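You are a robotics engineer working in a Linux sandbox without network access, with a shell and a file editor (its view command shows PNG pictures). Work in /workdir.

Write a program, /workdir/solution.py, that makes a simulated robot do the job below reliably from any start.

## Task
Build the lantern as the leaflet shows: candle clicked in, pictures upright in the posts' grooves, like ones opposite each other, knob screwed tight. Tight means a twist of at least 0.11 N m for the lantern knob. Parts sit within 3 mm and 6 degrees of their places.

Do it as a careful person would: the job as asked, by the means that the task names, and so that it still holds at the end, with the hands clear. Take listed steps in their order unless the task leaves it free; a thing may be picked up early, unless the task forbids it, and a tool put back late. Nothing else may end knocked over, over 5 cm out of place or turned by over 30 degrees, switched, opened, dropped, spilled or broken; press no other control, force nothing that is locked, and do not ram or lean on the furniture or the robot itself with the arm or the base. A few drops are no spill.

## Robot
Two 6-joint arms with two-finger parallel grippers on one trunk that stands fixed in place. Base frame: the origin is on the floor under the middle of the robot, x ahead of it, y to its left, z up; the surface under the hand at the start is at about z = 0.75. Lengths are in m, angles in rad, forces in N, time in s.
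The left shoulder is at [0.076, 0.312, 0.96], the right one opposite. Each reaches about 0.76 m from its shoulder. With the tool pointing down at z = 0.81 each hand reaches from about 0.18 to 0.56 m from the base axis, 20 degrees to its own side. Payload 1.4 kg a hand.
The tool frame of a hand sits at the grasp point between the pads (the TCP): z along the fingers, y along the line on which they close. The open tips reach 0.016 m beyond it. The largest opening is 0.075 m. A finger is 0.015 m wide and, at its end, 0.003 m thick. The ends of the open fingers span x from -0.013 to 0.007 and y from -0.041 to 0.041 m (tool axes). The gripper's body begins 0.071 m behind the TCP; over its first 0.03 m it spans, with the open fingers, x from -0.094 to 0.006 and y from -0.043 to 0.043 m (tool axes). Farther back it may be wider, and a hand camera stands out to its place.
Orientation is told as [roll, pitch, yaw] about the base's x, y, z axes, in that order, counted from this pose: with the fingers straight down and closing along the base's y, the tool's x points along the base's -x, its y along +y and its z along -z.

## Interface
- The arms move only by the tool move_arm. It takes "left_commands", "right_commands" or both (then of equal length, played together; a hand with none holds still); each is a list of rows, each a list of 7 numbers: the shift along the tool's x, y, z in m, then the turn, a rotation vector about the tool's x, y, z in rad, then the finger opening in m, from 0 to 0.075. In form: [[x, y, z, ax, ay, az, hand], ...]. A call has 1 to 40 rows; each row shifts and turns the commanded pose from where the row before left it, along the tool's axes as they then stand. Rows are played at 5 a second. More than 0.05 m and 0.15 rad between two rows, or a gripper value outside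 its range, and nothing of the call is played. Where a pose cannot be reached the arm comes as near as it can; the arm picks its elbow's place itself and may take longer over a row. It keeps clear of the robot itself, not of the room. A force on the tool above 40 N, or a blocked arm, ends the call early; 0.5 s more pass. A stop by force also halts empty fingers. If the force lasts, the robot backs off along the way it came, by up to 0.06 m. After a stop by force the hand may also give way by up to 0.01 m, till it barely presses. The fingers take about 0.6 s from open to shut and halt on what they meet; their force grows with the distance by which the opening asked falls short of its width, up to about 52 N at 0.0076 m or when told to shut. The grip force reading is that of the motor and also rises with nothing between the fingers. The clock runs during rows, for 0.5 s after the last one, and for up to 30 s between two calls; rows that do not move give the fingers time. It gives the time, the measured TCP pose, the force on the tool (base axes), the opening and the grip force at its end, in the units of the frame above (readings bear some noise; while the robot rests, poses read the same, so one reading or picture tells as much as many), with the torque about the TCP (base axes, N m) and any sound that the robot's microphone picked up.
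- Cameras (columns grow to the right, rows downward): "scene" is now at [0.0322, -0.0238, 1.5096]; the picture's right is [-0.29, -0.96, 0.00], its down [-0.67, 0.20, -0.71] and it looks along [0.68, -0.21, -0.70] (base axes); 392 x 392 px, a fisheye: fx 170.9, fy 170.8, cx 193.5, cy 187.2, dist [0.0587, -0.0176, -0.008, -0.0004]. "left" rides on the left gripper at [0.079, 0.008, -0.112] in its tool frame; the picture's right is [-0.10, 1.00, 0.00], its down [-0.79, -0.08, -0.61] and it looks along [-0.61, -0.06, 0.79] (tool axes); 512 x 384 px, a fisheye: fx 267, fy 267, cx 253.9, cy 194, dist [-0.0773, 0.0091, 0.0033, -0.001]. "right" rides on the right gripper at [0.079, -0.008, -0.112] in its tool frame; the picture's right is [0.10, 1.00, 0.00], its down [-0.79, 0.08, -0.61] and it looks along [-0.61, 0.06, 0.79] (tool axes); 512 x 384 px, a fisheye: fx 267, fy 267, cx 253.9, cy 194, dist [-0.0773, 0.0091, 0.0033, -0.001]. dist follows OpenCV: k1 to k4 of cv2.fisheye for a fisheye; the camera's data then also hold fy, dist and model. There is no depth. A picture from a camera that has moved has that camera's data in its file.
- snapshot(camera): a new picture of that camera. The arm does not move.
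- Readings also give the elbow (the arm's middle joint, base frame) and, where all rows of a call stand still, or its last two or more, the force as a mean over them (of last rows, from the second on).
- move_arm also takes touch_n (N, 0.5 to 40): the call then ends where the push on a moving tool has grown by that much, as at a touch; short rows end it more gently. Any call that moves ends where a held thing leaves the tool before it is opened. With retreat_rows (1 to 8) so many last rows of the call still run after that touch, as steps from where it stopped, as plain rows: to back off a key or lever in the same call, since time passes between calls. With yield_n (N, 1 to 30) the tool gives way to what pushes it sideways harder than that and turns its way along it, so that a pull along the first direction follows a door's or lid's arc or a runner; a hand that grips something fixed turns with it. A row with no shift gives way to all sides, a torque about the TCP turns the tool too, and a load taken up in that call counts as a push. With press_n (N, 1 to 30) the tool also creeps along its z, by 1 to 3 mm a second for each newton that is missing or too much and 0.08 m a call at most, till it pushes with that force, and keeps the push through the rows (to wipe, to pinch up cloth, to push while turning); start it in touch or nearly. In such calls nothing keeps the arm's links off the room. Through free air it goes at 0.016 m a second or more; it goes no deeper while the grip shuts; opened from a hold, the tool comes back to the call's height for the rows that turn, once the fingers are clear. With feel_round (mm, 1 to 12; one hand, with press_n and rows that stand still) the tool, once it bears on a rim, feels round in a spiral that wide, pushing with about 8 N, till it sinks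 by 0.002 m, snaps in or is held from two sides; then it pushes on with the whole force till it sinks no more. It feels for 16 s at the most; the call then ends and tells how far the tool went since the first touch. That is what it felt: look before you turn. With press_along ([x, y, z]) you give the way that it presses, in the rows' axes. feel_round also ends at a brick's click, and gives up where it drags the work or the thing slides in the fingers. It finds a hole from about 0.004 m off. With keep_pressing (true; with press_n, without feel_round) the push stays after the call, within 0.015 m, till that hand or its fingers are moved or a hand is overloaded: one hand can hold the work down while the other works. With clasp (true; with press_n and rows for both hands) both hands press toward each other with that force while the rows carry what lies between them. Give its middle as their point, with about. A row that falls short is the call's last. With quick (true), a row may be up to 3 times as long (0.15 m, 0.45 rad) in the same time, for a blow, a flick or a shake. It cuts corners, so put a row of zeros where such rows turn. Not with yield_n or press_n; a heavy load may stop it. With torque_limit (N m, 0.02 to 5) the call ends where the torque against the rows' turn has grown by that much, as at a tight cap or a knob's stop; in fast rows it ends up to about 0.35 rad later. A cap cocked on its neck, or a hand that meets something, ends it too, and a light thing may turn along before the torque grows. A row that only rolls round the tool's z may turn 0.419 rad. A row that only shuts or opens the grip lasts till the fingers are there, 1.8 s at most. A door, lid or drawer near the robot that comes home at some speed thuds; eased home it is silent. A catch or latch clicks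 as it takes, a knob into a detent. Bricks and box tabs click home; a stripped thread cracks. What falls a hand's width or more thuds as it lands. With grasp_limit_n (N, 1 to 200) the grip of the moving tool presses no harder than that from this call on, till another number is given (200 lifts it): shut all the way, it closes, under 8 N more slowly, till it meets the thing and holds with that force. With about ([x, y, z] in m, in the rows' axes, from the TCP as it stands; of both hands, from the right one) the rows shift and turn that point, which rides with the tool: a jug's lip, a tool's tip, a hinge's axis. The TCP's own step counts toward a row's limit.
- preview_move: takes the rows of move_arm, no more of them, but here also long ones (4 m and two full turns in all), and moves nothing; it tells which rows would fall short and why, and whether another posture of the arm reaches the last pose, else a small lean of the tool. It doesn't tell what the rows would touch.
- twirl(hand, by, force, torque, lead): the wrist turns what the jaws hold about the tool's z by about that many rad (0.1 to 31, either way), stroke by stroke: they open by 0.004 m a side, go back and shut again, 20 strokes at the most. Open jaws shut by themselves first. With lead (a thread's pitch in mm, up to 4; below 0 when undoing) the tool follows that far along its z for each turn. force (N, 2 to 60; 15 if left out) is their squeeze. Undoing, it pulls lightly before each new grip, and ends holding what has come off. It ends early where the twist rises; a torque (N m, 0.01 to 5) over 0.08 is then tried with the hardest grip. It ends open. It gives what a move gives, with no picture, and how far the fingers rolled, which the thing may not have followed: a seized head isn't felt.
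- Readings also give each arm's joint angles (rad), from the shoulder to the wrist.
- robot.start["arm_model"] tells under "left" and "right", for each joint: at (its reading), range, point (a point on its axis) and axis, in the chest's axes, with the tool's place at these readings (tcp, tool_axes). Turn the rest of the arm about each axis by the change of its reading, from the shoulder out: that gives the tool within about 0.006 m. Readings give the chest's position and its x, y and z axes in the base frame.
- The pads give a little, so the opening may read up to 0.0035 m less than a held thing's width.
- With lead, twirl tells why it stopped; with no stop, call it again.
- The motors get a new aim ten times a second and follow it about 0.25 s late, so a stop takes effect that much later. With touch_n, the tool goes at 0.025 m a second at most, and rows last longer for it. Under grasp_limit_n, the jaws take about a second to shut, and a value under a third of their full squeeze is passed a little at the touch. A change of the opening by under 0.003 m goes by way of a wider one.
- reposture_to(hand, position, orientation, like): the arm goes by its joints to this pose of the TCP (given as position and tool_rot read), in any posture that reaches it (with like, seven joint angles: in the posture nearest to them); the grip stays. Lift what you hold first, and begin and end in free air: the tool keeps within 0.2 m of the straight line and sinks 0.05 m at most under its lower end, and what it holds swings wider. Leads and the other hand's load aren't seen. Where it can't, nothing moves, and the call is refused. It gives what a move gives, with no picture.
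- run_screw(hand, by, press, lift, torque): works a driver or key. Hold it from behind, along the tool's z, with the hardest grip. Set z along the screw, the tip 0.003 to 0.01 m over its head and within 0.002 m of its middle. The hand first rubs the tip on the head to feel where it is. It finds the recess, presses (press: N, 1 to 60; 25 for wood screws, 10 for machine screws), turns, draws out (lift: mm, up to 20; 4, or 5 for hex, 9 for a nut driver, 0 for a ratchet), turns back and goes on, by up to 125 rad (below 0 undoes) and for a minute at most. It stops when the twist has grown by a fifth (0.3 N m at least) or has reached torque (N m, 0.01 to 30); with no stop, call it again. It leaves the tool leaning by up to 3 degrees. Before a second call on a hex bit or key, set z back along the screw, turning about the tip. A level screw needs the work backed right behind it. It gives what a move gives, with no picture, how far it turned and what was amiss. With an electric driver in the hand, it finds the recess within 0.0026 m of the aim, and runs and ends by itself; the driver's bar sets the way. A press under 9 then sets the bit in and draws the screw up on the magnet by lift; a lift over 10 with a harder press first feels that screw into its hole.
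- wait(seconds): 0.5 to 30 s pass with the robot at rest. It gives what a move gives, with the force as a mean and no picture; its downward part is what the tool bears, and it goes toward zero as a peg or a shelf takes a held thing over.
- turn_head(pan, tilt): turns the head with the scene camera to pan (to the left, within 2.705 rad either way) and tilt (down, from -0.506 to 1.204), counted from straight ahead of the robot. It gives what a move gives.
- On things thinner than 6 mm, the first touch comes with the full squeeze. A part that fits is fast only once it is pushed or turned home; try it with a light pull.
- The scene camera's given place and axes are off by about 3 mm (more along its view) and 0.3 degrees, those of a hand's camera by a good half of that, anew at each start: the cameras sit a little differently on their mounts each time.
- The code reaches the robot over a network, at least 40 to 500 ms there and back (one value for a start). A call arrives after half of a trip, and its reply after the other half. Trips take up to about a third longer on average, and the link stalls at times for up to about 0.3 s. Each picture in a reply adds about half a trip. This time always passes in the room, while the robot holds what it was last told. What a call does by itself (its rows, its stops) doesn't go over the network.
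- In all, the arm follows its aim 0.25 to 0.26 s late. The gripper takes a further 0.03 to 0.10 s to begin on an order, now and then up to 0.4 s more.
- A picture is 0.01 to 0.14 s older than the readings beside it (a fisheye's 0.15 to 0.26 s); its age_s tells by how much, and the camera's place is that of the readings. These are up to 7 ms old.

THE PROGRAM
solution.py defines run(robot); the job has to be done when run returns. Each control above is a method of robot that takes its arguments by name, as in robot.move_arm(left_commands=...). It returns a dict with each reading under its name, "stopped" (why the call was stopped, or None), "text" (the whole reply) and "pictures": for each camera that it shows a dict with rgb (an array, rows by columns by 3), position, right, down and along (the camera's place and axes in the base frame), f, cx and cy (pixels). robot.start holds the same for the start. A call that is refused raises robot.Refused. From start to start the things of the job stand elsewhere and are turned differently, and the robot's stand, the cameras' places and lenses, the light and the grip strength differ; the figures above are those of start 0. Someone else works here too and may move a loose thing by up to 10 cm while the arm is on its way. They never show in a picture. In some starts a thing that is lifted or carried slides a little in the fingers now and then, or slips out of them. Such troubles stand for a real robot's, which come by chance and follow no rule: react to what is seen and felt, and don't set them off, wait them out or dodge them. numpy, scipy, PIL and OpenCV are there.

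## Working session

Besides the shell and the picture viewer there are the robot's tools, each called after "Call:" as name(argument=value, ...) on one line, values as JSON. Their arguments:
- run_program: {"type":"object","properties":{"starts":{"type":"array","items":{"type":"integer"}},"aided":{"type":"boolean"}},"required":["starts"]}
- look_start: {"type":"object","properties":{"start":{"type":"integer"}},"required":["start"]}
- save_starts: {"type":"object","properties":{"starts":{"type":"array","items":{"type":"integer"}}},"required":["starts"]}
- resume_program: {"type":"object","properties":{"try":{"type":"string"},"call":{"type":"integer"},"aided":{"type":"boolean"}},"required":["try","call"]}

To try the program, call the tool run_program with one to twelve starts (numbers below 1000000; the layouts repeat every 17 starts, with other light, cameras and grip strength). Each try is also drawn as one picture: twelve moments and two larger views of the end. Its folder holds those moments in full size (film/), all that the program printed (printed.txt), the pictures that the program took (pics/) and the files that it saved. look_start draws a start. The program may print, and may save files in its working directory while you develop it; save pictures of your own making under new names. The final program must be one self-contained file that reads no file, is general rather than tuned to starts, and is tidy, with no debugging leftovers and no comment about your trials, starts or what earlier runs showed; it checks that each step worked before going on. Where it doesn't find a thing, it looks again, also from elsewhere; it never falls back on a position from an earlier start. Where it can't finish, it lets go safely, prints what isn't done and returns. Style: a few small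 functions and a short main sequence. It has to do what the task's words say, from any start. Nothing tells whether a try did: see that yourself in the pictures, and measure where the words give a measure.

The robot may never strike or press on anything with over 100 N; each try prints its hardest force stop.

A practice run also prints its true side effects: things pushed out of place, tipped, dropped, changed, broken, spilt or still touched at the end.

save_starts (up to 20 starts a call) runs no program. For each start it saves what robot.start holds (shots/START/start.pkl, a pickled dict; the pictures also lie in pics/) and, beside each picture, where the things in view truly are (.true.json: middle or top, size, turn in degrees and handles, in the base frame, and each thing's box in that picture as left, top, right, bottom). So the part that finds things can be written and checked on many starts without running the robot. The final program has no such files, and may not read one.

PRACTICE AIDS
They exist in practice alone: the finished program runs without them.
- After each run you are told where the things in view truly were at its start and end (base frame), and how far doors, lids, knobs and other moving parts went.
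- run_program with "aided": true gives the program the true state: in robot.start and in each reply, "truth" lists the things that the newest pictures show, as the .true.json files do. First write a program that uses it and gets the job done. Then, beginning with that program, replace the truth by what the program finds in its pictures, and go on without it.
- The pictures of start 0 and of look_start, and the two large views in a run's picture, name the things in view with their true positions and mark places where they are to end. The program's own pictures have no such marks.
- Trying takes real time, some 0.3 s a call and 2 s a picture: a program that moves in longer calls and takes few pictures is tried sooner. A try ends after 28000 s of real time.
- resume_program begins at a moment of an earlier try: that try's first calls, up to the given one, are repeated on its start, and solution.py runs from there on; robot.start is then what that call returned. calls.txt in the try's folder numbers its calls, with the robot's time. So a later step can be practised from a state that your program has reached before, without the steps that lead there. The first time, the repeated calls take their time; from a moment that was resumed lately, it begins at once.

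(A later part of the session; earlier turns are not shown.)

```bash
cd /workdir; cat src/h_job.py; cat src/e_arm.py
```

```text
# ---------------------------------------------------------------- the lantern

SIDES = [turn(2, k * np.pi / 2) @ at(0, PITCH * MM, 0.0215) for k in range(4)]
POST_PLACES = [turn(2, k * np.pi / 2) @ at(-PITCH * MM, -PITCH * MM, 0.0102) for k in range(4)]


class Lantern(Screwer):
    """The leaflet's steps."""

    def attempt(self, part, seat, put_in):
        """Takes the part and puts it in; after a mishap it finds the part again and starts over."""
        for _ in range(5):
            try:
                if part.parent not in self.arms:
                    self.take(part, seat)
                return put_in(part, seat)
            except Failed as trouble:
                print(trouble)
                with contextlib.suppress(Failed):
                    self.recover(part, seat)
        raise Failed(f'the {part.name} is not in its place')

    def recover(self, part, seat):
        """Gets clear with a part that is still in the fingers; looks for any other."""
        arm, rests = part.parent, [UPRIGHT] + [LYING[name] for name in LYING if name == part.name]
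        if arm in self.arms:
            if has_hold(arm, part):
                return self.raise_clear(part, seat)
            part.stand(part.pose, UPRIGHT, spread(6, 6, 2, 0.1, 0.1, 4))
            part.sighted = False
            arm.line(at(z=0.02) @ arm.pose)
        self.locate(self.rack if part.parent is self.rack else part, rests)

    def crowding(self, pose):
        """The loose parts that would be in the way of the base at this pose."""
        loose = (self.candle, self.knob, self.frame, self.large, self.small)
        return [p for p in loose if gap([(self.base.shape, pose)], [(p.shape, p.pose)], 0.04) < 0.035]

    def awkwardness(self, pose):
        """How hard it would be to get at the base at this pose, and to slide the panels in."""
        if gap([(self.base.shape, pose)], [(self.rack.shape, self.rack.pose)]) < 8 * MM or put(pose, self.base.shape.points)[:, 0].min() < self.edge:
            return np.inf
        grips = [at(z=0.125) @ grip_pose(PANEL, yaw, tilt) for yaw in (0, 180) for tilt in (15, 30, 40)]
        worst = max(min(strain(backward(1, pose @ side @ grip)) for grip in grips) for side in SIDES)
        return worst + 0.4 * len(self.crowding(pose))

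    def place_base(self):
        """Brings the base to a place beside the rack where both hands can work on it."""
        x0, y0 = max(self.edge + 0.08, 0.28), self.rack.pose[1, 3]
        places = [at(x0 + x, y0 - y, TABLE, yaw * DEG) for x in np.arange(0, 0.2, 0.02) for y in (0.195, 0.21, 0.225) for yaw in range(-30, 31, 10)]
        best = min(places, key=self.awkwardness)
        if self.awkwardness(self.base.pose) < self.awkwardness(best) + 0.3:
            best = self.base.pose
        for part in self.crowding(best):
            self.put_aside(part)
        if norm(best - self.base.pose) > 0.05:
            self.attempt(self.base, Seat(None, best), self.set_down)

    def put_aside(self, part):
        """Stands a part on a free spot of the table, as far left of the rack as need be."""
        def effort(T):
            return strain(part.parent.joints_for(T @ inv(part.local))) if part.parent in self.arms else self.plan(part, T)[0]

        spots = [(x, y, 0) for x in (0.1, 0.16) for y in (0.34, 0.42)]
        if part.parent in self.arms:
            spots = itertools.product((0.1, 0.16, 0.22), np.arange(-0.7, 0.45, 0.08), np.arange(0, 6.2, 0.5))
        obstacles = [(t.shape, t.pose) for t in self.things() if t.name in SEEN and t is not part]
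        places = sorted((at(self.edge + x, self.rack.pose[1, 3] + y, TABLE, yaw) for x, y, yaw in spots), key=effort)
        for T in places:
            if gap([(part.shape, T)], obstacles, 0.05) >= 0.05:
                return self.attempt(part, Seat(None, T), self.set_down)
        raise Failed(f'there is no room for the {part.name}')

    def insert_candle(self):
        self.attempt(self.candle, Seat(self.base, at(z=0.022)), self.insert)

    def insert_posts(self):
        """Each post goes to the corner at which its grooves face inward with the least turn; the far ones go first."""
        cost = [[self.plan(post, self.base.pose @ place)[0] for place in POST_PLACES] for post in self.posts]
        order = min(itertools.permutations(range(4)), key=lambda o: sum(min(cost[i][k], 99) for k, i in enumerate(o)))
        self.posts = [self.posts[i] for i in order]
        for k in sorted(range(4), key=lambda k: -norm((self.base.pose @ POST_PLACES[k])[:2, 3] - [0.06, 0.3])):
            self.attempt(self.posts[k], Seat(self.base, POST_PLACES[k]), self.insert)

    def insert_panels(self):
        """The blossom panels go in opposite each other, then the fish panels."""
        free = list(range(4))
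        for name in ('blossom panel', 'fish panel'):
            pair = [panel for panel in self.panels if panel.name == name]
            cost = {(p, k): min(self.plan(p, self.base.pose @ SIDES[k])[0], 99) for p in pair for k in free}
            first = min(free, key=lambda k: cost[pair[0], k] + cost[pair[1], (k + 2) % 4])
            for panel, k in zip(pair, (first, (first + 2) % 4)):
                free.remove(k)
                self.attempt(panel, Seat(self.base, SIDES[k], [self.posts[(k + 2) % 4], self.posts[(k + 3) % 4]]), self.insert)

    def put_on_top(self):
        self.attempt(self.frame, Seat(self.base, at(z=0.122), self.posts), self.insert)
        self.attempt(self.large, Seat(self.frame, at(z=0.011)), self.insert)
        self.attempt(self.small, Seat(self.frame, at(z=0.047)), self.insert)

    def screw_knob(self):
        """A knob that is on its thread is not taken off again after a mishap."""
        seat = Seat(self.frame, at(z=0.077))
        for _ in range(4):
            if self.knob.parent is not self.frame:
                arm = self.attempt(self.knob, seat, self.start_thread)
            try:
                return self.tighten(arm, seat)
            except Failed as trouble:
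                print(trouble)
                with contextlib.suppress(Failed):
                    arm.fingers(0.045)
                    arm.withdraw()
                    self.recover(self.knob, seat)
        raise Failed('the knob is not tight')

    def clear_hands(self):
        """Sets down what is still held and takes both hands away from the work."""
        for part in [t for t in self.things() if t.name in KINDS and t.parent in self.arms]:
            with contextlib.suppress(Failed):
                self.put_aside(part)
        for arm in self.arms * 2:
            with contextlib.suppress(Failed):
                self.park(arm)


def run(robot):
    lantern = Lantern(robot)
    steps = [lantern.survey, lantern.place_base, lantern.insert_candle, lantern.insert_posts,
             lantern.insert_panels, lantern.put_on_top, lantern.screw_knob]
    try:
        while steps:
            steps[0]()
            del steps[0]
        print('The lantern is built.')
    except (Failed, robot.Refused) as trouble:
        print(f'Stopped, as {trouble}. Not done:', ', '.join(step.__name__.replace('_', ' ') for step in steps))
    lantern.clear_hands()


# ---------------------------------------------------------------- the arms

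BAND = np.array([6, 17, 12, 12, 11, 11]) * 1e-3      # friction holds a joint this far from its aim (rad)
STIFFNESS = np.array([80, 80, 80, 10, 10, 10.0])     # N m per rad
SLACK = spread(0.7, 0.7, 0.7, 0.25, 0.25, 0.25)
BACK = at(z=-45 * MM)                # where the tool waits before a grip and after it


class Arm(Node):
    """An arm's true tool pose: its readings, with joint offsets, sag and a shift that the filter learns."""
    size = 21

    def __init__(self, world, robot, name):
        super().__init__(world, name)
        self.robot, self.side, self.q = robot, SIDE[name], np.zeros(6)
        self.set(None, np.eye(4), SLACK)
        self.errors[6:12] = 0, 0.001, 0.001, 0.012, 0.012, 0
        sigmas = np.r_[np.array([0.7, 1, 1.5, 2.5, 2.5, 2.5]) * DEG, 0, 0.002, 0.003, 0.006, 0.006, 0.003, 0.01, 0.004, 0.005]
        world.cov[self.slot[6:], self.slot[6:]] = sigmas ** 2
        self.camera = Node(world, name + ' camera')
        mount = at(0.079, 0.0077 * self.side, -0.1122, (90 + 5.6 * self.side) * DEG) @ turn(0, -37.73 * DEG)
        self.camera.set(self, mount, spread(1.2, 1.2, 1.2, 0.2, 0.2, 0.2))
        picture = robot.start['pictures'][name]
        self.camera.grey = table_colour(picture)
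        self.read(robot.start)
        self.camera_to_tool = inv(picture_pose(picture)) @ forward(self.side, self.q)[0]
        self.aim, self.grip = self.q, OPEN
        self.centre, self.way = np.zeros(6), np.zeros(6)

    def bearing(self, point):
        return np.arctan2(point[1] - 0.3 * self.side, point[0] - 0.06)

    def load(self, q):
        """The torque of the arm's own weight on each joint."""
        T, points, axes = forward(self.side, q)
        centres = np.array([points[1:3].mean(0), points[2:4].mean(0), points[3], points[4], put(T, [-0.03, 0, -0.1])])
        weights = np.outer([1.2, 1.0, 0.4, 0.4, 0.8], [0, 0, -9.8])
        return np.array([np.cross(centres - points[j], weights)[np.clip(j - 1, 0, 4):].sum(0) @ axes[j] for j in range(6)])

    def truly(self, q, load):
        T, points, axes = forward(self.side, q + self.errors[:6] + self.errors[6:12] * load)
        return at(*self.errors[12:]) @ T @ self.local, np.c_[np.cross(points, axes), axes].T

    @property
    def pose(self):
        return self.truly(self.q, self.weight)[0]

    def rates(self):
        J, screws = super().rates(), self.truly(self.q, self.weight)[1]
        J[:, self.slot[6:]] = np.c_[screws, screws * self.weight, np.eye(6)[:, :3]]
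        return J

    def joints_for(self, T):
        """The joint readings at which the tool truly has the pose T."""
        q = backward(self.side, at(*-self.errors[12:]) @ T @ inv(self.local))
        return q - self.errors[:6] - self.errors[6:12] * self.load(q)

    def note(self, reading):
        """Takes a new tool pose from the readings. The play in the joints changes as they move."""
        q = backward(self.side, reading)
        kept, slot = np.exp(-np.abs(q - self.q).max() / 0.1), self.slot[:6]
        self.world.cov[slot] *= kept
        self.world.cov[:, slot] *= kept
        self.loosen((1 - kept ** 2) * SLACK)
        self.local, self.q, self.weight = twist(kept * untwist(self.local)), q, self.load(q)

    def read(self, reply):
        T = at(*reply[self.name + '_position'])
        T[:3, :3] = Rotation.from_euler('xyz', reply[self.name + '_tool_rot']).as_matrix()
        self.note(T @ DOWN)
        self.opening = reply[self.name + '_opening']
        self.shape = hand_shape(round(self.opening / MM))
        self.world.sounds += re.findall('snap|pop', reply.get('text', '').partition('heard')[2])

    def sync(self):
        """Gives the arm its aim anew, since the rows' small errors add up."""
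        T = forward(self.side, self.aim)[0] @ DOWN
        with contextlib.suppress(self.robot.Refused):
            self.read(self.robot.reposture_to(hand=self.name, position=T[:3, 3].tolist(), like=np.insert(self.aim, 2, 0).tolist(),
                                              orientation=Rotation.from_matrix(T[:3, :3]).as_euler('xyz').tolist()))

    def rows(self, aims):
        """Rows of move_arm that take the arm's aim through these joint angles."""
        rows, last = [], self.aim
        for aim in aims:
            step = untwist(inv(forward(self.side, last)[0]) @ forward(self.side, aim)[0])
            count = int(max(norm(step[:3]) / 0.04, norm(step[3:]) / 0.12)) + 1
            poses = [forward(self.side, q)[0] for q in np.linspace(last, aim, count + 1)]
            rows += [[*untwist(inv(a) @ b).tolist(), self.grip] for a, b in zip(poses, poses[1:])]
            last = aim
        return rows

    def play(self, aims, rest=1, **options):
        """Takes the aim through these joint angles. A stop is a failure, unless it is the torque limit's."""
        rows, self.stalled = self.rows(aims) + [[0] * 6 + [self.grip]] * rest, False
        for first in range(0, len(rows), 40):
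            reply = self.robot.move_arm(**{self.name + '_commands': rows[first:first + 40]}, **options)
            self.read(reply)
            if reply['stopped'] or 'out of reach' in reply['text']:
                self.aim, self.stalled = self.q, 'torque grew' in (reply['stopped'] or '')
                self.sync()
                if self.stalled:
                    return
                raise Failed(f"the {self.name} arm was stopped: {reply['stopped'] or 'out of reach'}")
        self.aim = aims[-1] if len(aims) else self.aim

    def learn(self, miss):
        self.centre = np.clip(self.centre + 0.4 * miss, -0.02, 0.02)

    def give(self, q, point, force):
        """How far the joints give way when the point that rides with the tool pushes with this force."""
        T, points, axes = forward(self.side, q)
        return np.cross(axes, put(T, point) - points) @ force / STIFFNESS

    def move(self, path, free=True, push=0.0, **options):
        """Takes the joints through these readings, aiming past each by the friction of its joint, and pushing down (N)."""
        q, aim, aims, moved = self.q, self.aim, [], np.zeros(6, bool)
        for target in path:
            moves = np.abs(target - q) > 2e-3
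            self.way, q, moved = np.where(moves, np.sign(target - q), self.way), np.where(moves, target, q), moved | moves
            aims.append(np.where(moved, target + self.centre + self.way * BAND + self.give(target, np.zeros(3), [0, 0, -push]), aim))
        far = np.abs(q - self.q) > 0.04
        self.play(aims, **options)
        if free:
            self.learn(far * (path[-1] - self.q))

    def line(self, *poses, step=8 * MM, free=True, **options):
        """Moves the tool straight through these true poses."""
        path = []
        for start, T in zip((self.pose, *poses), poses):
            shift = untwist(inv(start) @ T)
            count = int(max(norm(shift[:3]), 0.2 * norm(shift[3:])) / step) + 1
            path += [self.joints_for(start @ twist(shift * k / count)) for k in range(1, count + 1)]
        self.move(path, free, **options)

    def settle(self, T, point, tolerance=1 * MM, tries=4):
        """Brings the point that rides with the tool to where the pose T has it. The joints stick over
        small moves, so each try backs off a little and comes in again from above."""
        for _ in range(tries):
            miss = put(self.pose, point) - put(T, point)
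            if norm(miss * [1, 1, 0.5]) < tolerance and norm(untwist(inv(T) @ self.pose)[3:]) < tolerance / 0.07:
                return
            q = self.joints_for(T)
            descent = q - self.joints_for(at(z=5 * MM) @ T)
            self.way = np.where(descent < -1e-3, -1, 1)
            run_up, aim = self.way * np.maximum(np.abs(descent), 0.6 * BAND), q + self.centre + self.way * BAND
            back = aim - run_up - 2 * self.way * BAND
            self.play([back, back, aim - run_up, aim - run_up / 2, aim])
            self.learn(q - self.q)

    def press(self, point, *stages, rows=5):
        """Each stage is a pose and a force: the arm aims as far beyond the pose as makes the point
        that rides with the tool push with that force. Whether that did its work is for the caller to see."""
        aims = [self.aim]
        for T, force in stages:
            q = self.joints_for(T)
            give = self.give(q, point, force)
            aims += list(np.linspace(aims[-1], q + self.centre + give + np.clip(give, -BAND, BAND), rows + 1)[1:])
        with contextlib.suppress(Failed):
            self.play(aims[1:])

    def relax(self):
        """Aims at where the arm stands, so that it pushes on nothing."""
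        self.play([self.q + self.centre])

    def withdraw(self):
        """Draws the hand back along its fingers, as far as the joints let it."""
        poses = [self.pose @ twist(untwist(BACK) * k / 6) for k in range(1, 7)]
        self.line(self.pose, *itertools.takewhile(lambda T: leeway(self.joints_for(T)) > 0.04, poses))

    def fingers(self, opening, limit=200):
        self.grip = float(opening)
        self.play([], rest=3, grasp_limit_n=limit)
```

```bash
cd /workdir; cat src/f_bench.py
```

```text
# ---------------------------------------------------------------- finding things and getting about

PINCH = at(-2 * MM, 0, 7 * MM)       # the middle of the pads, in the tool's axes
ELBOW_ROOM = 35 * MM                 # the robot keeps its hands this much farther apart than their shapes ask


def in_fingers(part, *sigmas):
    """Covariance of a held part's pose from its standard errors about the pads, in the tool's axes."""
    A = adjoint(inv(part.local) @ PINCH)
    return A @ spread(*sigmas) @ A.T


def strain(q):
    """How awkward a posture is."""
    return np.inf if leeway(q) < 0.03 else 0.15 / (leeway(q) + 0.05) + 0.15 / (q[2] - 0.3) ** 2 + 0.3 * (q[4] - np.pi / 2) ** 2 + 0.05 * q[5] ** 2


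def missing(views, things):
    """Do the views show none of the things, though one of them should have shown?"""
    seen = [view.seen.get(thing) for view in views for thing in things]
    return False in seen and not any(seen)


class Bench(World):
    """The table with the kit on it, the robot at it, and what is known of both."""

    def __init__(self, robot):
        super().__init__()
        self.robot, self.body, self.head, self.leaflet = robot, Node(self, 'robot'), Node(self, 'scene'), Node(self, 'leaflet')
        self.body.known = True
        self.arms = [Arm(self, robot, name) for name in SIDE]
        self.rack, self.base, self.candle, self.frame, self.large, self.small, self.knob = (
            Node(self, name) for name in ('rack', 'base', 'candle', 'top frame', 'large roof', 'small roof', 'knob'))
        self.posts = [Node(self, 'post') for _ in range(4)]
        self.panels = [Node(self, kind + ' panel') for kind in ('blossom', 'fish', 'fish', 'blossom')]

    def other(self, arm):
        return self.arms[arm is self.arms[0]]

    def snapshot(self, camera):
        name = camera.name.split()[0]
        picture = self.robot.snapshot(camera=name)['pictures'][name]
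        if camera is self.head:
            camera.local, camera.grey = picture_pose(picture), table_colour(picture)
        else:
            camera.parent.note(picture_pose(picture) @ camera.parent.camera_to_tool)
        return View(picture, camera)

    def look(self, arm):
        """Fits the things near the arm's camera to a new picture; view.seen tells which were where they should be."""
        view = self.snapshot(arm.camera)
        near = [t for t in self.things() if t.name in SEEN and norm((t.pose - arm.camera.pose)[:3, 3]) < 0.45]
        view.seen = {}
        for thing in sorted(near, key=lambda t: list(SEEN).index(t.name)):
            if thing.parent is self.rack and not self.rack.sighted:
                continue
            thing.loosen(spread(0.05, 0.05, 0.05, 0.03, 0.03, 0.03))
            if thing.parent in self.arms and not (thing.parent is arm and thing in self.panels):     # that one shows edge on
                self.follow(view, thing, in_fingers(thing, 6, 0.2, 6, 0.3, 12, 0.3))
            score = self.fit(view, [thing], SEEN[thing.name]) if thing.sighted else self.fit(view, thing.family(), SEEN[thing.name], 0.4)
            if score is not None:
                view.seen[thing] = score >= SEEN[thing.name]
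                thing.sighted |= view.seen[thing]
        arm.sighted |= any(view.seen.values())
        return view

    def expect(self, arm, things):
        """Makes sure that one of the things is where it should be; a second look allows for the arm being off."""
        if missing([self.look(arm)], things):
            arm.loosen(spread(5, 5, 5, 1, 1, 1))
            if missing([self.look(arm)], things):
                raise Failed(f'the {things[0].name} is not where it was')

    def candidates(self, view, part, rests=(UPRIGHT,)):
        """The ways in which the view may show the part on the table, the best first: match, foot and rest."""
        before, found = (part.parent, part.local, part.rest, part.known, self.cov.copy()), []
        for rest in rests:
            wide = max(6, np.ptp(put(rest, part.shape.points)[:, 0]) / MM / 10)
            yaws = np.arange(0, 360, 30 if part is self.rack else 20) if part is self.rack or rest is not UPRIGHT else (
                [0] if part.name in ROUND else np.arange(0, 90, 22.5))
            middle = put(rest, part.shape.points[part.shape.skin(view.camera.parent)][-1]) * (part is self.candle)
            for spot, yaw in itertools.product(self.spots(view, part, rest, 4 if part.name in ROUND else 2), yaws):
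                part.stand(at(*spot, 0, yaw * DEG) @ at(*-middle), rest, spread(wide, wide, 2, *[LEAN.get(part.name, 1)] * 2, 9))
                score, pose = self.fit(view, part.family(), share=0.4), self.trial[self.nodes.index(part)][0]
                found += [(score, pose @ inv(rest), rest)] if score else []
        part.parent, part.local, part.rest, part.known, self.cov = before
        found.sort(key=lambda f: -f[0])
        return [f for i, f in enumerate(found) if all(norm((f[1] - g[1])[:2, 3]) > 0.03 for g in found[:i])]

    def obstacles(self, arm, without=()):
        """What the hand must keep clear of; by more, as long as it has not seen how true its readings are."""
        return [(t.shape.grown(ELBOW_ROOM if t in self.arms else 0 if arm.sighted or t is self.body else 25 * MM), t.pose)
                for t in self.things() if t not in arm.family() and t not in without]

    def bodies(self, arm, T):
        """The hand and what it holds, with the tool at the pose T."""
        held = [(t.shape, T @ inv(arm.pose) @ t.pose) for t in arm.family()[1:] if t.shape]
        return [(hand_shape(round(max(arm.grip, arm.opening) / MM)), T)] + held

    def route(self, arm, T):
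        """Joint angles along a clear way to the pose T, if one is found: ways grow from both ends, by chance, till two can be joined."""
        start, goal, obstacles = arm.q, arm.joints_for(T), self.obstacles(arm)
        if leeway(goal) < 0:
            raise Failed(f'the {arm.name} arm does not reach far enough')

        def room(q):
            return gap(self.bodies(arm, arm.truly(q, arm.weight)[0]), obstacles, 16 * MM)

        def leg(a, b):
            return np.linspace(a, b, int(np.abs((b - a) * [1, 1, 1, 0.7, 0.6, 0.4]).max() / 0.025) + 2)[1:]

        def clear(a, b):
            return all(room(q) > min(15 * MM, *(g - 1.5 * MM + 0.03 * norm(q - end) for end, g in ends)) for q in RNG.permutation(leg(a, b)))

        ends, ways = [(start, room(start)), (goal, room(goal))], ([[start]], [[goal]])
        for attempt in range(600):
            mine, theirs = ways[attempt % 2], ways[1 - attempt % 2]
            way = mine[int(len(mine) * RNG.random() ** 2)]
            if attempt:
                shift = RNG.normal([0, 0, 0.05], min(0.005 * attempt, 0.06))
                way = way + [arm.joints_for(at(*shift) @ arm.truly(way[-1], arm.weight)[0])]
                if leeway(way[-1]) < 0 or not clear(way[-2], way[-1]):
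                    continue
                mine.append(way)
            for other in (theirs[0], theirs[-1]):
                if clear(way[-1], other[-1]):
                    stops = (way + other[::-1])[::-1 if attempt % 2 else 1]
                    return np.concatenate([[a, *leg(a, b)[::-2][::-1]] for a, b in zip(stops, stops[1:])])[1:]

    def travel(self, arm, T, insist=True):
        """Takes the tool to the pose T; where it must, the other arm makes room."""
        path = self.route(arm, T)
        if path is None and insist:
            self.park(self.other(arm))
            path = self.route(arm, T)
        if path is None:
            raise Failed(f'the {arm.name} arm finds no clear way')
        arm.move(path)
        arm.sync()

    def park(self, arm):
        arm.grip = arm.grip if len(arm.family()) > 2 else OPEN
        T = tool(0.2, 0.56 * arm.side, 1.0, 1.0 * arm.side, 0.3)
        if norm((arm.pose - T)[:3, 3]) > 0.03:
            self.travel(arm, T, insist=False)

    def viewpoints(self, arm, point, tilt, swing, avoid):
        """Clear tool poses from which the camera sees the point: near it, and about at this tilt and swing."""
        options, obstacles = [], self.obstacles(arm) + list(avoid)
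        blinds = [t for t in self.things() if t not in arm.family() and t.shape.distance(put(inv(t.pose), [point]))[0] > 15 * MM]
        for t, s in itertools.product(np.arange(-10, 51, 10) * DEG, np.arange(-90, 91, 15) * DEG):
            turned = tool(0, 0, 0, arm.bearing(point) + s, t)
            for distance, (u, v) in itertools.product(np.arange(0.19, 0.4, 0.03), ((0, -0.3), (0, -0.6), (0.55, -0.3), (-0.55, -0.3))):
                T = at(*point - put(turned @ arm.camera.local, distance * unit(np.array([u, v, 1])))) @ turned
                options.append((strain(backward(arm.side, T)) + 20 * distance + 3 * (u * u + (v + 0.3) ** 2)
                                + 3 * (t - tilt) ** 2 + 3 * (s - swing) ** 2, T))
        for cost, T in sorted(options, key=lambda o: o[0]):
            if (cost < np.inf and T[2, 3] > TABLE + 0.1 and all(gap([(hand_shape(75), T)], [o]) >= 0.02 for o in obstacles[::-1])
                    and leeway(arm.joints_for(T)) > 0.03 and not hidden(T @ arm.camera.local, point[None], blinds)[0]):
                yield T

    def face(self, arm, point, tilt=10 * DEG, swing=0.0, avoid=()):
        """Points the arm's camera at the point and looks."""
        arm.grip = OPEN
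        for T in itertools.islice(self.viewpoints(arm, np.array(point), tilt, swing, avoid), 0, 12, 3):
            try:
                self.travel(arm, T, insist=False)
                return self.look(arm)
            except Failed as trouble:
                print(trouble)
        raise Failed(f'the {arm.name} camera finds no place to look from')

    def guesses(self, part, rests):
        """Where to look for a part: where it was, where the head camera may show it, then all over the table."""
        if part.known:
            yield put(part.pose, part.shape.middle)
        for arm in self.arms:
            self.park(arm)
        for _, foot, _ in self.candidates(self.snapshot(self.head), part, rests)[:3]:
            yield put(foot, [0, 0, 0.02])
        yield from np.array([(self.edge + x, y, TABLE + 0.02) for x in (0.3, 0.1) for y in np.arange(0.5, -0.6, -0.2)])

    def look_at(self, place, swing=0.0):
        """Looks at this place with the nearer free hand."""
        arm = min(self.arms, key=lambda a: (len(a.family()) > 2, -a.side * place[1]))
        if norm(self.other(arm).pose[:2, 3] - place[:2]) < 0.25:
            self.park(self.other(arm))
        return self.face(arm, place, swing=swing * arm.side)

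    def spot(self, view, part, rests=(UPRIGHT,), near=None):
        """Takes the part to be where it matches the view best, if it matches anywhere (or near this place)."""
        before, part.sighted = heading(part.pose), False
        for score, foot, rest in self.candidates(view, part, rests):
            if score >= SEEN[part.name] and (near is None or norm(foot[:2, 3] - near[:2]) < 0.18):
                if part is self.base:
                    foot = foot @ turn(2, before - heading(foot) - wrap(before - heading(foot), np.pi / 2))
                part.stand(foot, rest, spread(6, 6, 2 if rest is UPRIGHT else 4, *[LEAN.get(part.name, 1)] * 2, 4))
                return True

    def locate(self, part, rests=(UPRIGHT,)):
        """Makes sure with a hand camera where the part is: a new find counts once a second view bears it out."""
        for place in self.guesses(part, rests):
            with contextlib.suppress(Failed):
                for swing in (0, -0.6, 0.3):
                    view = self.look_at(place, swing)
                    if view.seen.get(part):
                        return
                    if not self.spot(view, part, rests, place):
                        break
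                    place = put(part.pose, part.shape.middle)
        raise Failed(f'the {part.name} is not to be seen')

    def shade(self, view, part, points):
        """The logarithm of the colour at those of the part's points that show, else nan."""
        points = put(part.pose, points * MM)
        uv = project(view.picture, put(inv(view.camera.pose), points))
        shows = usable(view.picture, uv) & ~hidden(view.camera.pose, points, self.things())
        return np.where(shows[:, None], lookup(view.log, uv), np.nan)

    def grooves(self, view, post):
        """For each face of the post: how much the view speaks for a dark groove down its middle."""
        for k in range(4):
            face = turn(2, k * np.pi / 2)
            lines = [put(face, [(8.3, y, z) for z in range(25, 105, 2)]) for y in (-5, 0, 5)]
            one, middle, two = (self.shade(view, post, line)[:, 0] for line in lines)
            sight = unit(put(inv(post.pose @ face), view.camera.pose[:3, 3])[:2])
            yield np.nansum((np.minimum(one, two) - middle).clip(-0.1, 0.3) - 0.1) * (sight[0] > 0.6)

    def read_rack(self):
        """Looks which way the posts' grooves face, from as many sides as that takes, and which picture each panel bears."""
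        arm, dark, blue = self.arms[0], 0, []
        face = np.array([(x, y, z) for x in range(-30, 31, 6) for y in (-1.8, 1.8) for z in range(30, 95, 6)])
        for x, direction in ((-0.1, -20), (0.03, -30), (-0.02, -65), (-0.1, 0), (-0.04, -10), (0.02, -10), (-0.06, -85)):
            point = put(self.rack.pose, [x, -0.06, 0.07])
            view = self.face(arm, point, swing=direction * DEG - arm.bearing(point))
            dark += np.array([np.fromiter(self.grooves(view, post), float) * bool(view.seen.get(post)) for post in self.posts])
            blue.append([self.shade(view, panel, face) @ [0, -1, 1] for panel in self.panels])
            turns = dark + np.roll(dark, -1, axis=1)
            if len(blue) >= 3 and np.diff(np.sort(turns))[:, -1].min() > 7:
                break
        for post, best in zip(self.posts, turns.argmax(1)):
            post.shape = SHAPES['post']
            post.set(self.rack, at(*post.local[:3, 3], best * np.pi / 2), spread(1, 1, 0.5, 0.7, 0.7, 0.4))
        for rank, i in enumerate(np.argsort(np.nanmedian(blue, axis=(0, 2)))):
            self.panels[i].name = 'fish panel' if rank < 2 else 'blossom panel'
            self.panels[i].shape = SHAPES[self.panels[i].name]

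    def overview(self):
        """Finds the larger things in the head camera's picture, and the near edge of the table."""
        view = self.snapshot(self.head)
        grid = table_grid()[:60, 100:160]
        light = lookup(view.log[..., 1], project(view.picture, put(inv(self.head.pose), grid)))
        self.edge = grid[np.argmax(np.median(np.diff(light, axis=0), axis=1)), 0, 0]
        for i, (post, panel) in enumerate(zip(self.posts, self.panels)):
            post.shape = SHAPES['plain post']
            post.set(self.rack, at(0.052 * i - 0.100, -0.085, 0.008), spread(0.7, 0.7, 0.5, 0.7, 0.7, 0.4))
            panel.set(self.rack, at(0.052 * i - 0.102, 0.04, 0.006, np.pi / 2), spread(1.5, 0.7, 0.5, 2, 0.3, 1))
        for part in (self.rack, self.base, self.frame, self.large, self.small, self.knob, self.candle):
            self.spot(view, part)
            self.leaflet.local, self.leaflet.known = at(*self.rack.pose[:2, 3], TABLE), self.rack.known

    def survey(self):
        """Finds all parts: from the head first, then from close by."""
        for arm in self.arms:
            arm.sync()
            self.park(arm)
        self.robot.turn_head(pan=-0.15, tilt=1.0)
        self.overview()
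        self.locate(self.base)
        self.face(self.arms[int(self.base.pose[1, 3] >= 0)], self.base.pose[:3, 3])
        self.locate(self.rack)
        self.read_rack()
        for part in (self.frame, self.large, self.small, self.knob, self.candle):
            if not part.sighted:
                self.locate(part)
```

```bash
cd /workdir; cat dev/hooks.py; cat dev/dry.py; cat dev/t2.py; cat dev/b.sh dev/build.py; cat dev/ed.py; cat dev/rp.py
```

```text
# ---- dev hooks
CK=None
import zlib,base64,pickle,time,traceback,os,builtins,re
np.set_printoptions(precision=2,suppress=True,linewidth=200)
class Spy:
    def __init__(s,robot): s.r=robot;s.n=0;s.truth={};s.t=0;s.last=None;s.log=[];s.limit=1e9
    def __getattr__(s,k):
        f=getattr(s.r,k)
        if k in('start','Refused'): return f
        def call(**a):
            if s.t>s.limit: raise RuntimeError('slow')
            s.n+=1;r=f(**a);s.t=r.get('t',s.t);s.last=s.last if k=='snapshot' else r
            if r.get('truth') is not None and k=='snapshot': s.truth=r['truth']
            for m in re.findall(r'(?:sound|heard|microphone)[^\n]*',r['text']): say('   SOUND',m)
            if 'torque_limit' in a: TQ[0]=(r['left_torque'][2],r['right_torque'][2])
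            if r.get('stopped') or 'out of reach' in r['text']: say('   STOP',k,r.get('stopped'),tail(r))
            return r
        return call
def hook(cls,name,before=None,after=None):
    f=getattr(cls,name)
    def g(s,*a,**k):
        if before: before(s,*a,**k)
        r=f(s,*a,**k)
        if after: after(s,r,*a,**k)
        return r
    setattr(cls,name,g)
TQ=[0];SPY=None;B=None;SC=[];NL=[0]
LOGF=open('log.txt','a',buffering=1)
def say(*a): builtins.print(f'[{SPY.n} {SPY.t:.0f}s]',*a,file=LOGF)
def print(*a,**k): say('PRINT',*a);builtins.print(f'[{SPY.n}]',' '.join(map(str,a))[:70])
def tail(r): return re.sub(r'^(t:|left_|right_|left joints|right joints|chest|head)[^\n]*\n?','',r['text'],flags=re.M).replace('\n',' ')
def rel(part,seat): return untwist(inv(seat.pose)@part.pose)*np.repeat([1/MM,1/DEG],3)
hook(Bench,'fit',after=lambda s,r,view,nodes,needed=np.inf,share=0: SC.append((nodes[0],r)) if r is not None and needed<9 else 0)
def looked(s,view,arm):
    NL[0]+=1
    say(f'look {NL[0]} {arm.name}',' '.join(f"{n.name[:3]}{r:.2f}{'' if r>=SEEN[n.name] else '!'}" for n,r in SC));SC.clear()
    os.makedirs('ov',exist_ok=True);cv2.imwrite(f'ov/{NL[0]:03d}.jpg',overlay(s,view,[t for t in s.things() if t.name in SEEN]),[1,92])
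def state(b):
    d=[]
    for n in b.nodes:
        e={k:v for k,v in n.__dict__.items() if k not in('world','robot','shape','parent','camera')};e['parent']=n.parent and b.nodes.index(n.parent);d.append(e)
    return dict(nodes=d,cov=b.cov.copy(),edge=b.edge,posts=[b.nodes.index(p) for p in b.posts],n=SPY.n,nl=NL[0],sounds=list(b.sounds))
def restore(b,st):
    for n,e in zip(b.nodes,st['nodes']):
        n.__dict__.update(e);n.parent=None if e['parent'] is None else b.nodes[e['parent']]
        n.rest=next(r for r in [UPRIGHT,*LYING.values()] if np.allclose(r,e.get('rest',UPRIGHT)));n.shape=hand_shape(round(n.opening/MM)) if n.name in SIDE else SHAPES.get(n.name)
    b.cov,b.edge,b.posts=st['cov'].copy(),st['edge'],[b.nodes[i] for i in st['posts']];NL[0]=st['nl'];b.sounds=st.get('sounds',[])
def snapped(s,view,camera):
    os.makedirs('st',exist_ok=True)
    if camera is not s.head: pickle.dump((state(s),camera.parent.name,view.picture,SPY.truth),open(f'st/{NL[0]+1:03d}.pkl','wb'))
hook(Bench,'snapshot',after=snapped)
hook(Bench,'look',after=looked)
hook(Bench,'locate',before=lambda s,p,*a:say('locate',p.name,p.known))
hook(Bench,'spot',after=lambda s,r,v,p,*a:say('spot',p.name,r,p.known and p.pose[:3,3].round(3).tolist(),p.rest is UPRIGHT))
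hook(Bench,'read_rack',after=lambda s,r:say('rack',NL[0],[round(heading(p.pose)/DEG) for p in s.posts],[p.name[:4] for p in s.panels]))
def took(s,r,part,seat): a=part.parent;say('took',part.name,a.name,a.opening,'tilt',round(np.arccos(-a.pose[2,2])/DEG));CUR[:]=[part,seat];G0[0]=part.local
G0=[0];CUR=[]
def held(s,r,part,**k):
    d=untwist(inv(PINCH)@part.local@inv(G0[0])@PINCH)*np.repeat([1/MM,1/DEG],3) if CUR and CUR[0] is part else np.zeros(6)
    if np.abs(d).max()>3: say('SLID',part.name,d);G0[0]=part.local
hook(Carrier,'check_hold',after=held)
hook(Carrier,'take',before=lambda s,p,seat:(CUR.clear(),say('TAKE',p.name,p.pose[:3,3].round(3).tolist())),after=took)
hook(Builder,'align',after=lambda s,r,part,target,*a:say('aligned',untwist(inv(target()@part.local)@part.pose)*np.repeat([1/MM,1/DEG],3)))
hook(Builder,'watch',after=lambda s,r,part,seat,*a:say('watch',round(norm((s.other(part.parent).camera.pose-seat.pose@at(z=KINDS[part.name].entry*MM))[:3,3]),3)))
hook(Arm,'press',after=lambda s,r,*a,**k:CUR and say('  pressed',len(a)-1,rel(*CUR),SPY.last.get(s.name+'_wrist_force')))
for _n in('tap','drag','latch'): hook(Builder,_n,after=lambda s,r,part,seat,k:say('  START',part.name,k,bool(r),rel(part,seat),tr() if part is s.knob else ''))
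hook(Builder,'push_home',after=lambda s,r,part,seat,k:say('  HOME',bool(r),rel(part,seat)))
hook(Builder,'observe',after=lambda s,r,part:CUR and len(CUR[1].posts)==2 and say('  mouths',*[put(inv(part.pose)@p.pose,[0,0,0.106])/MM for p in CUR[1].posts]))
hook(Builder,'insert',after=lambda s,r,part,seat:say('INSERTED',part.name,rel(part,seat)))
def tr(): return [(*t['centre'],t['yaw'],t['tilt']) for n in('lantern knob','top frame') for t in SPY.truth if t['name']==n]
hook(Screwer,'let_go',before=lambda s,arm,seat,h:say('stroke',arm.stalled,TQ[0],'h',round(h,1),'yaw',round(heading(s.frame.pose)/DEG),round(heading(arm.pose@DOWN)/DEG),tr() or ''))
hook(Screwer,'start_thread',after=lambda s,r,k,seat:say('THREAD',rel(k,seat),tr()))
hook(Lantern,'attempt',before=lambda s,p,*a:setattr(SPY,'limit',SPY.t+(LIMIT+500*(p is s.knob))))
LIMIT=400
NP=[0]
hook(Arm,'play',after=lambda s,r,*a,**k:SPY.log.append((SPY.n,s.name,s.aim,s.q,s.centre,s.way,SPY.last.get(s.name+'_wrist_force'))))
def dev_run(robot,steps):
    global SPY,B
    SPY=Spy(robot);t=time.time()
    try:
        if CK: SPY.start=dict(robot.wait(seconds=0.5),pictures={h:robot.snapshot(camera=h)['pictures'][h] for h in SIDE})
        B=Lantern(SPY)
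        if CK: st=pickle.loads(zlib.decompress(base64.b85decode(CK)));restore(B,st);SPY.n=st['n']+3
        for step in steps: say('STEP',step);pickle.dump(state(B),open(f'ck_{step}.pkl','wb'));getattr(B,step)()
        pickle.dump(state(B),open('ck_end.pkl','wb'))
    except Exception: say(traceback.format_exc());builtins.print(traceback.format_exc().split(chr(10))[-2][:150])
    pickle.dump(SPY.log,open('log.pkl','wb'));print('end, real',round(time.time()-t),'cpu',round(time.process_time()))
ARM=[None]
hook(Screwer,'regrip',before=lambda s,arm:ARM.__setitem__(0,arm))
def ladder(s):
    global SQUEEZE
    arm=ARM[0];s.look(arm);say('DONE',[(t['name'][-6:],t['centre'],t['yaw'],t['tilt']) for t in SPY.truth if t['centre'][2]>0.79 and t['centre'][1]>-0.45])
    if int(SPY.start['left_position'][0]*1e4)%3: return
    SPY.limit=1e9;SQUEEZE=52
    for lim in (0.2,0.25,0.3,0.4,0.55):
        poses=s.regrip(arm);say('LADDER',lim,tr())
        with contextlib.suppress(Failed): arm.line(*poses[1:6],step=6*MM,free=False,push=10,torque_limit=lim)
        s.let_go(arm,Seat(s.frame,at(z=0.077)),0)
    s.look(arm);say('LADDER end',tr());arm.withdraw()
Lantern.ladder=ladder
from core import *
import json
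class Refused(Exception): pass
class Fake:
    Refused=Refused
    def turn_head(s,**k): pass
def layout(s):
    th=[]
    for f in glob.glob(f'shots/{s}/pics/*.true.json'): th+=json.load(open(f))['things']
    T={}
    for n,p,y in truths(th): T.setdefault(n,{})[tuple(p)]=y
    if 'knob' not in T: T['knob']={(0.724,-0.375,0.75):0}
    P=sorted(T['post'].items());d=np.subtract(P[3][0],P[0][0]);yaw=np.arctan2(d[1],d[0])
    return T,at(*P[0][0][:2],TABLE,yaw)@at(0.1,0.085),[y for _,y in P]
class Dry(Lantern):
    def look(s,arm):
        v=type('V',(),{})();v.seen={t:True for t in s.things()};s.looks+=1;return v
    def plan(s,part,pose):
        r=super().plan(part,pose);s.last=r;return r
    def take(s,part,seat):
        p=part.pose;super().take(part,seat);c,arm,g,l,_=s.last;z=(p@l)[:3,2];y=lambda T:round(heading(T@DOWN)/DEG-0)
        print(f' {part.name[:5]}:{arm.name[0]}{c:.1f} t{np.arccos(-g[2,2])/DEG:.0f} {y(p@g)}>{y(seat.pose@g)}',end='')
    def recover(s,part,seat): raise Failed('give up')
    def stroke(s,arm,holds,*a):
        r=super().stroke(arm,holds,*a);s.st=f'{len(r)*10-10}t{np.arccos(-r[0][2,2])/DEG:.0f}';return r
    def start_thread(s,k,seat):
        s.stroke(k.parent,[seat.over(k,8)],0.02);print(' first',s.st,end='');m=seat.miss;seat.miss=lambda p:np.zeros(3);return super().start_thread(k,seat)
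    def tighten(s,k,seat): super().tighten(k,seat);print(' then',s.st,end='')
    def push_home(s,part,seat,k): s.sounds=['snap'];super().push_home(part,seat,k);return True
    def in_grooves(s,part,seat): super().in_grooves(part,seat);return True
    def face(s,arm,point,*a,**k):
        v=super().face(arm,point,*a,**k);print(f'/{norm(arm.camera.pose[:3,3]-point)*100:.0f}',end='');return v
def patch(a):
    a.stalled=True
    def play(aims,rest=1,**o):
        if len(aims): a.aim=aims[-1]
    def move(path,free=True,**o): a.q=path[-1];a.weight=a.load(a.q);a.opening=a.grip or a.opening;a.shape=hand_shape(round(a.opening/MM))
    def fingers(o,limit=0):
        a.grip=o;a.opening=o or a.opening-(22 if a.opening!=0.045 else 17)*MM
    a.play,a.move,a.fingers=play,move,fingers;a.press=lambda p,*st,**o:move([a.joints_for(st[-1][0])]);a.settle=lambda T,*k,**o:move([a.joints_for(T)]);a.sync=lambda:0
for s in map(int,sys.argv[1:]):
    rb=Fake();rb.start=pickle.load(open(f'shots/{s}/start.pkl','rb'));b=Dry(rb);b.looks=0;T,R,yaws=layout(s);t0=time.time()
    for a in b.arms: patch(a);b.park(a);a.sighted=True
    Z=spread(0,0,0,0,0,0);b.rack.set(None,R,Z);b.edge=R[0,3]-0.21;b.leaflet.set(None,at(*R[:3,3]),Z)
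    for i,(post,panel) in enumerate(zip(b.posts,b.panels)):
        post.set(b.rack,at(0.052*i-0.1,-0.085,0.008,yaws[i]*DEG-heading(R)),Z);panel.set(b.rack,at(0.052*i-0.102,0.04,0.006,np.pi/2),Z)
    for p in(b.base,b.frame,b.large,b.small,b.knob,b.candle):
        (q,y),=list(T[p.name].items())[:1];p.set(None,at(*q,y*DEG),Z)
    print(s,end=':')
    try:
        b.place_base();print(' @',b.base.pose[:2,3].round(2),round(wrap(heading(b.base.pose)/DEG,90)),round(b.awkwardness(b.base.pose),1),end='')
        b.insert_candle();b.insert_posts();b.insert_panels();b.put_on_top();b.screw_knob();b.clear_hands()
    except Failed as e: print('  FAILED',e,end='')
    print(f' [{time.time()-t0:.0f}s {b.looks}]',flush=True)
from rp import *
import re,sys
np.set_printoptions(precision=1,suppress=True,linewidth=200)
for run in sys.argv[1:]:
  n=int(re.search(r'\] rack (\d+)',open(f'/workdir/runs/{run}/log.txt').read())[1]);tot=0
  for i in range(4,n+1):
    b,a,v=load(run,i);v=refit(b,v,a)
    d=np.array([np.fromiter(b.grooves(v,p),float)*bool(v.seen.get(p)) for p in b.posts]);tot=tot+d
    if len(sys.argv)==2: print(i,d.tolist().__repr__()[:0],*d,[int(bool(v.seen.get(p))) for p in b.posts],(a.camera.pose[:3,3]-b.posts[0].pose[:3,3])*100)
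  t=tot+np.roll(tot,-1,axis=1);print(run,*tot,t.argmax(1),np.diff(np.sort(t))[:,-1])
# usage: [EXP=dev/x.py] b.sh "steps" [checkpoint.pkl or st/NNN.pkl]
cd /workdir; python3 dev/build.py dev/draw.py dev/hooks.py $EXP "def run(robot): dev_run(robot,'$1'.split())"
[ -n "$2" ] && python3 -c "
import zlib,base64,pickle
d=pickle.load(open('$2','rb'));d=d[0] if isinstance(d,tuple) else d
open('solution.py','a').write('CK='+repr(base64.b85encode(zlib.compress(pickle.dumps(d))))+'\n');print('resume at call',d['n'])"
true
import sys,glob
src=''.join(open(f).read() for f in sorted(glob.glob('/workdir/src/[a-z]_*.py')))
for f in sys.argv[1:]: src+='\n'+(open(f).read() if f.endswith('.py') else f+'\n')
compile(src,'solution.py','exec');open('/workdir/solution.py','w').write(src);print(len(src.split('\n')),'lines')
def sub(f,a,b):
    f='/workdir/'+f;s=open(f).read();assert s.count(a)>=1,(f,a);open(f,'w').write(s.replace(a,b))
def between(f,a,b,new):
    f='/workdir/'+f;s=open(f).read();i=s.index(a);j=s.index(b,i) if b else len(s);open(f,'w').write(s[:i]+new+s[j:])
from core import *
_h=open('/workdir/dev/hooks.py').read();NL=[0]
exec(_h[_h.index('def restore'):_h.index('def snapped')])
class _R: start=pickle.load(open('/workdir/shots/0/start.pkl','rb'))
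def load(run,i):
    st,h,pic,truth=pickle.load(open(f'/workdir/runs/{run}/st/{i:03d}.pkl','rb'));b=Lantern(_R());restore(b,st);a=b.arms[h=='right']
    return b,a,View(pic,a.camera)
def zoom(b,v,P,half=30,k=7,nodes=None,gamma=0.6):
    uv=project(v.picture,put(inv(v.camera.pose),P));o=np.round(uv).astype(int)
    im=cv2.getRectSubPix(v.picture['rgb'],(2*half+1,2*half+1),(float(o[0]),float(o[1])))[...,::-1]
    im=cv2.resize((np.clip(im/v.camera.grey.mean()/1.1,0,1)**gamma*255).astype(np.uint8),None,fx=k,fy=k,interpolation=cv2.INTER_CUBIC)
    for n in nodes or []:
        for u in (b.edges(v,n)['uv']-o+half+0.5)*k-0.5: cv2.circle(im,tuple(int(a) for a in (u*16).round()),14,(255,255,0),-1,cv2.LINE_AA,4)
    return im[::-1,::-1].copy()
def refit(b,v,a):
    b.snapshot=lambda c:v
    return b.look(a)
```

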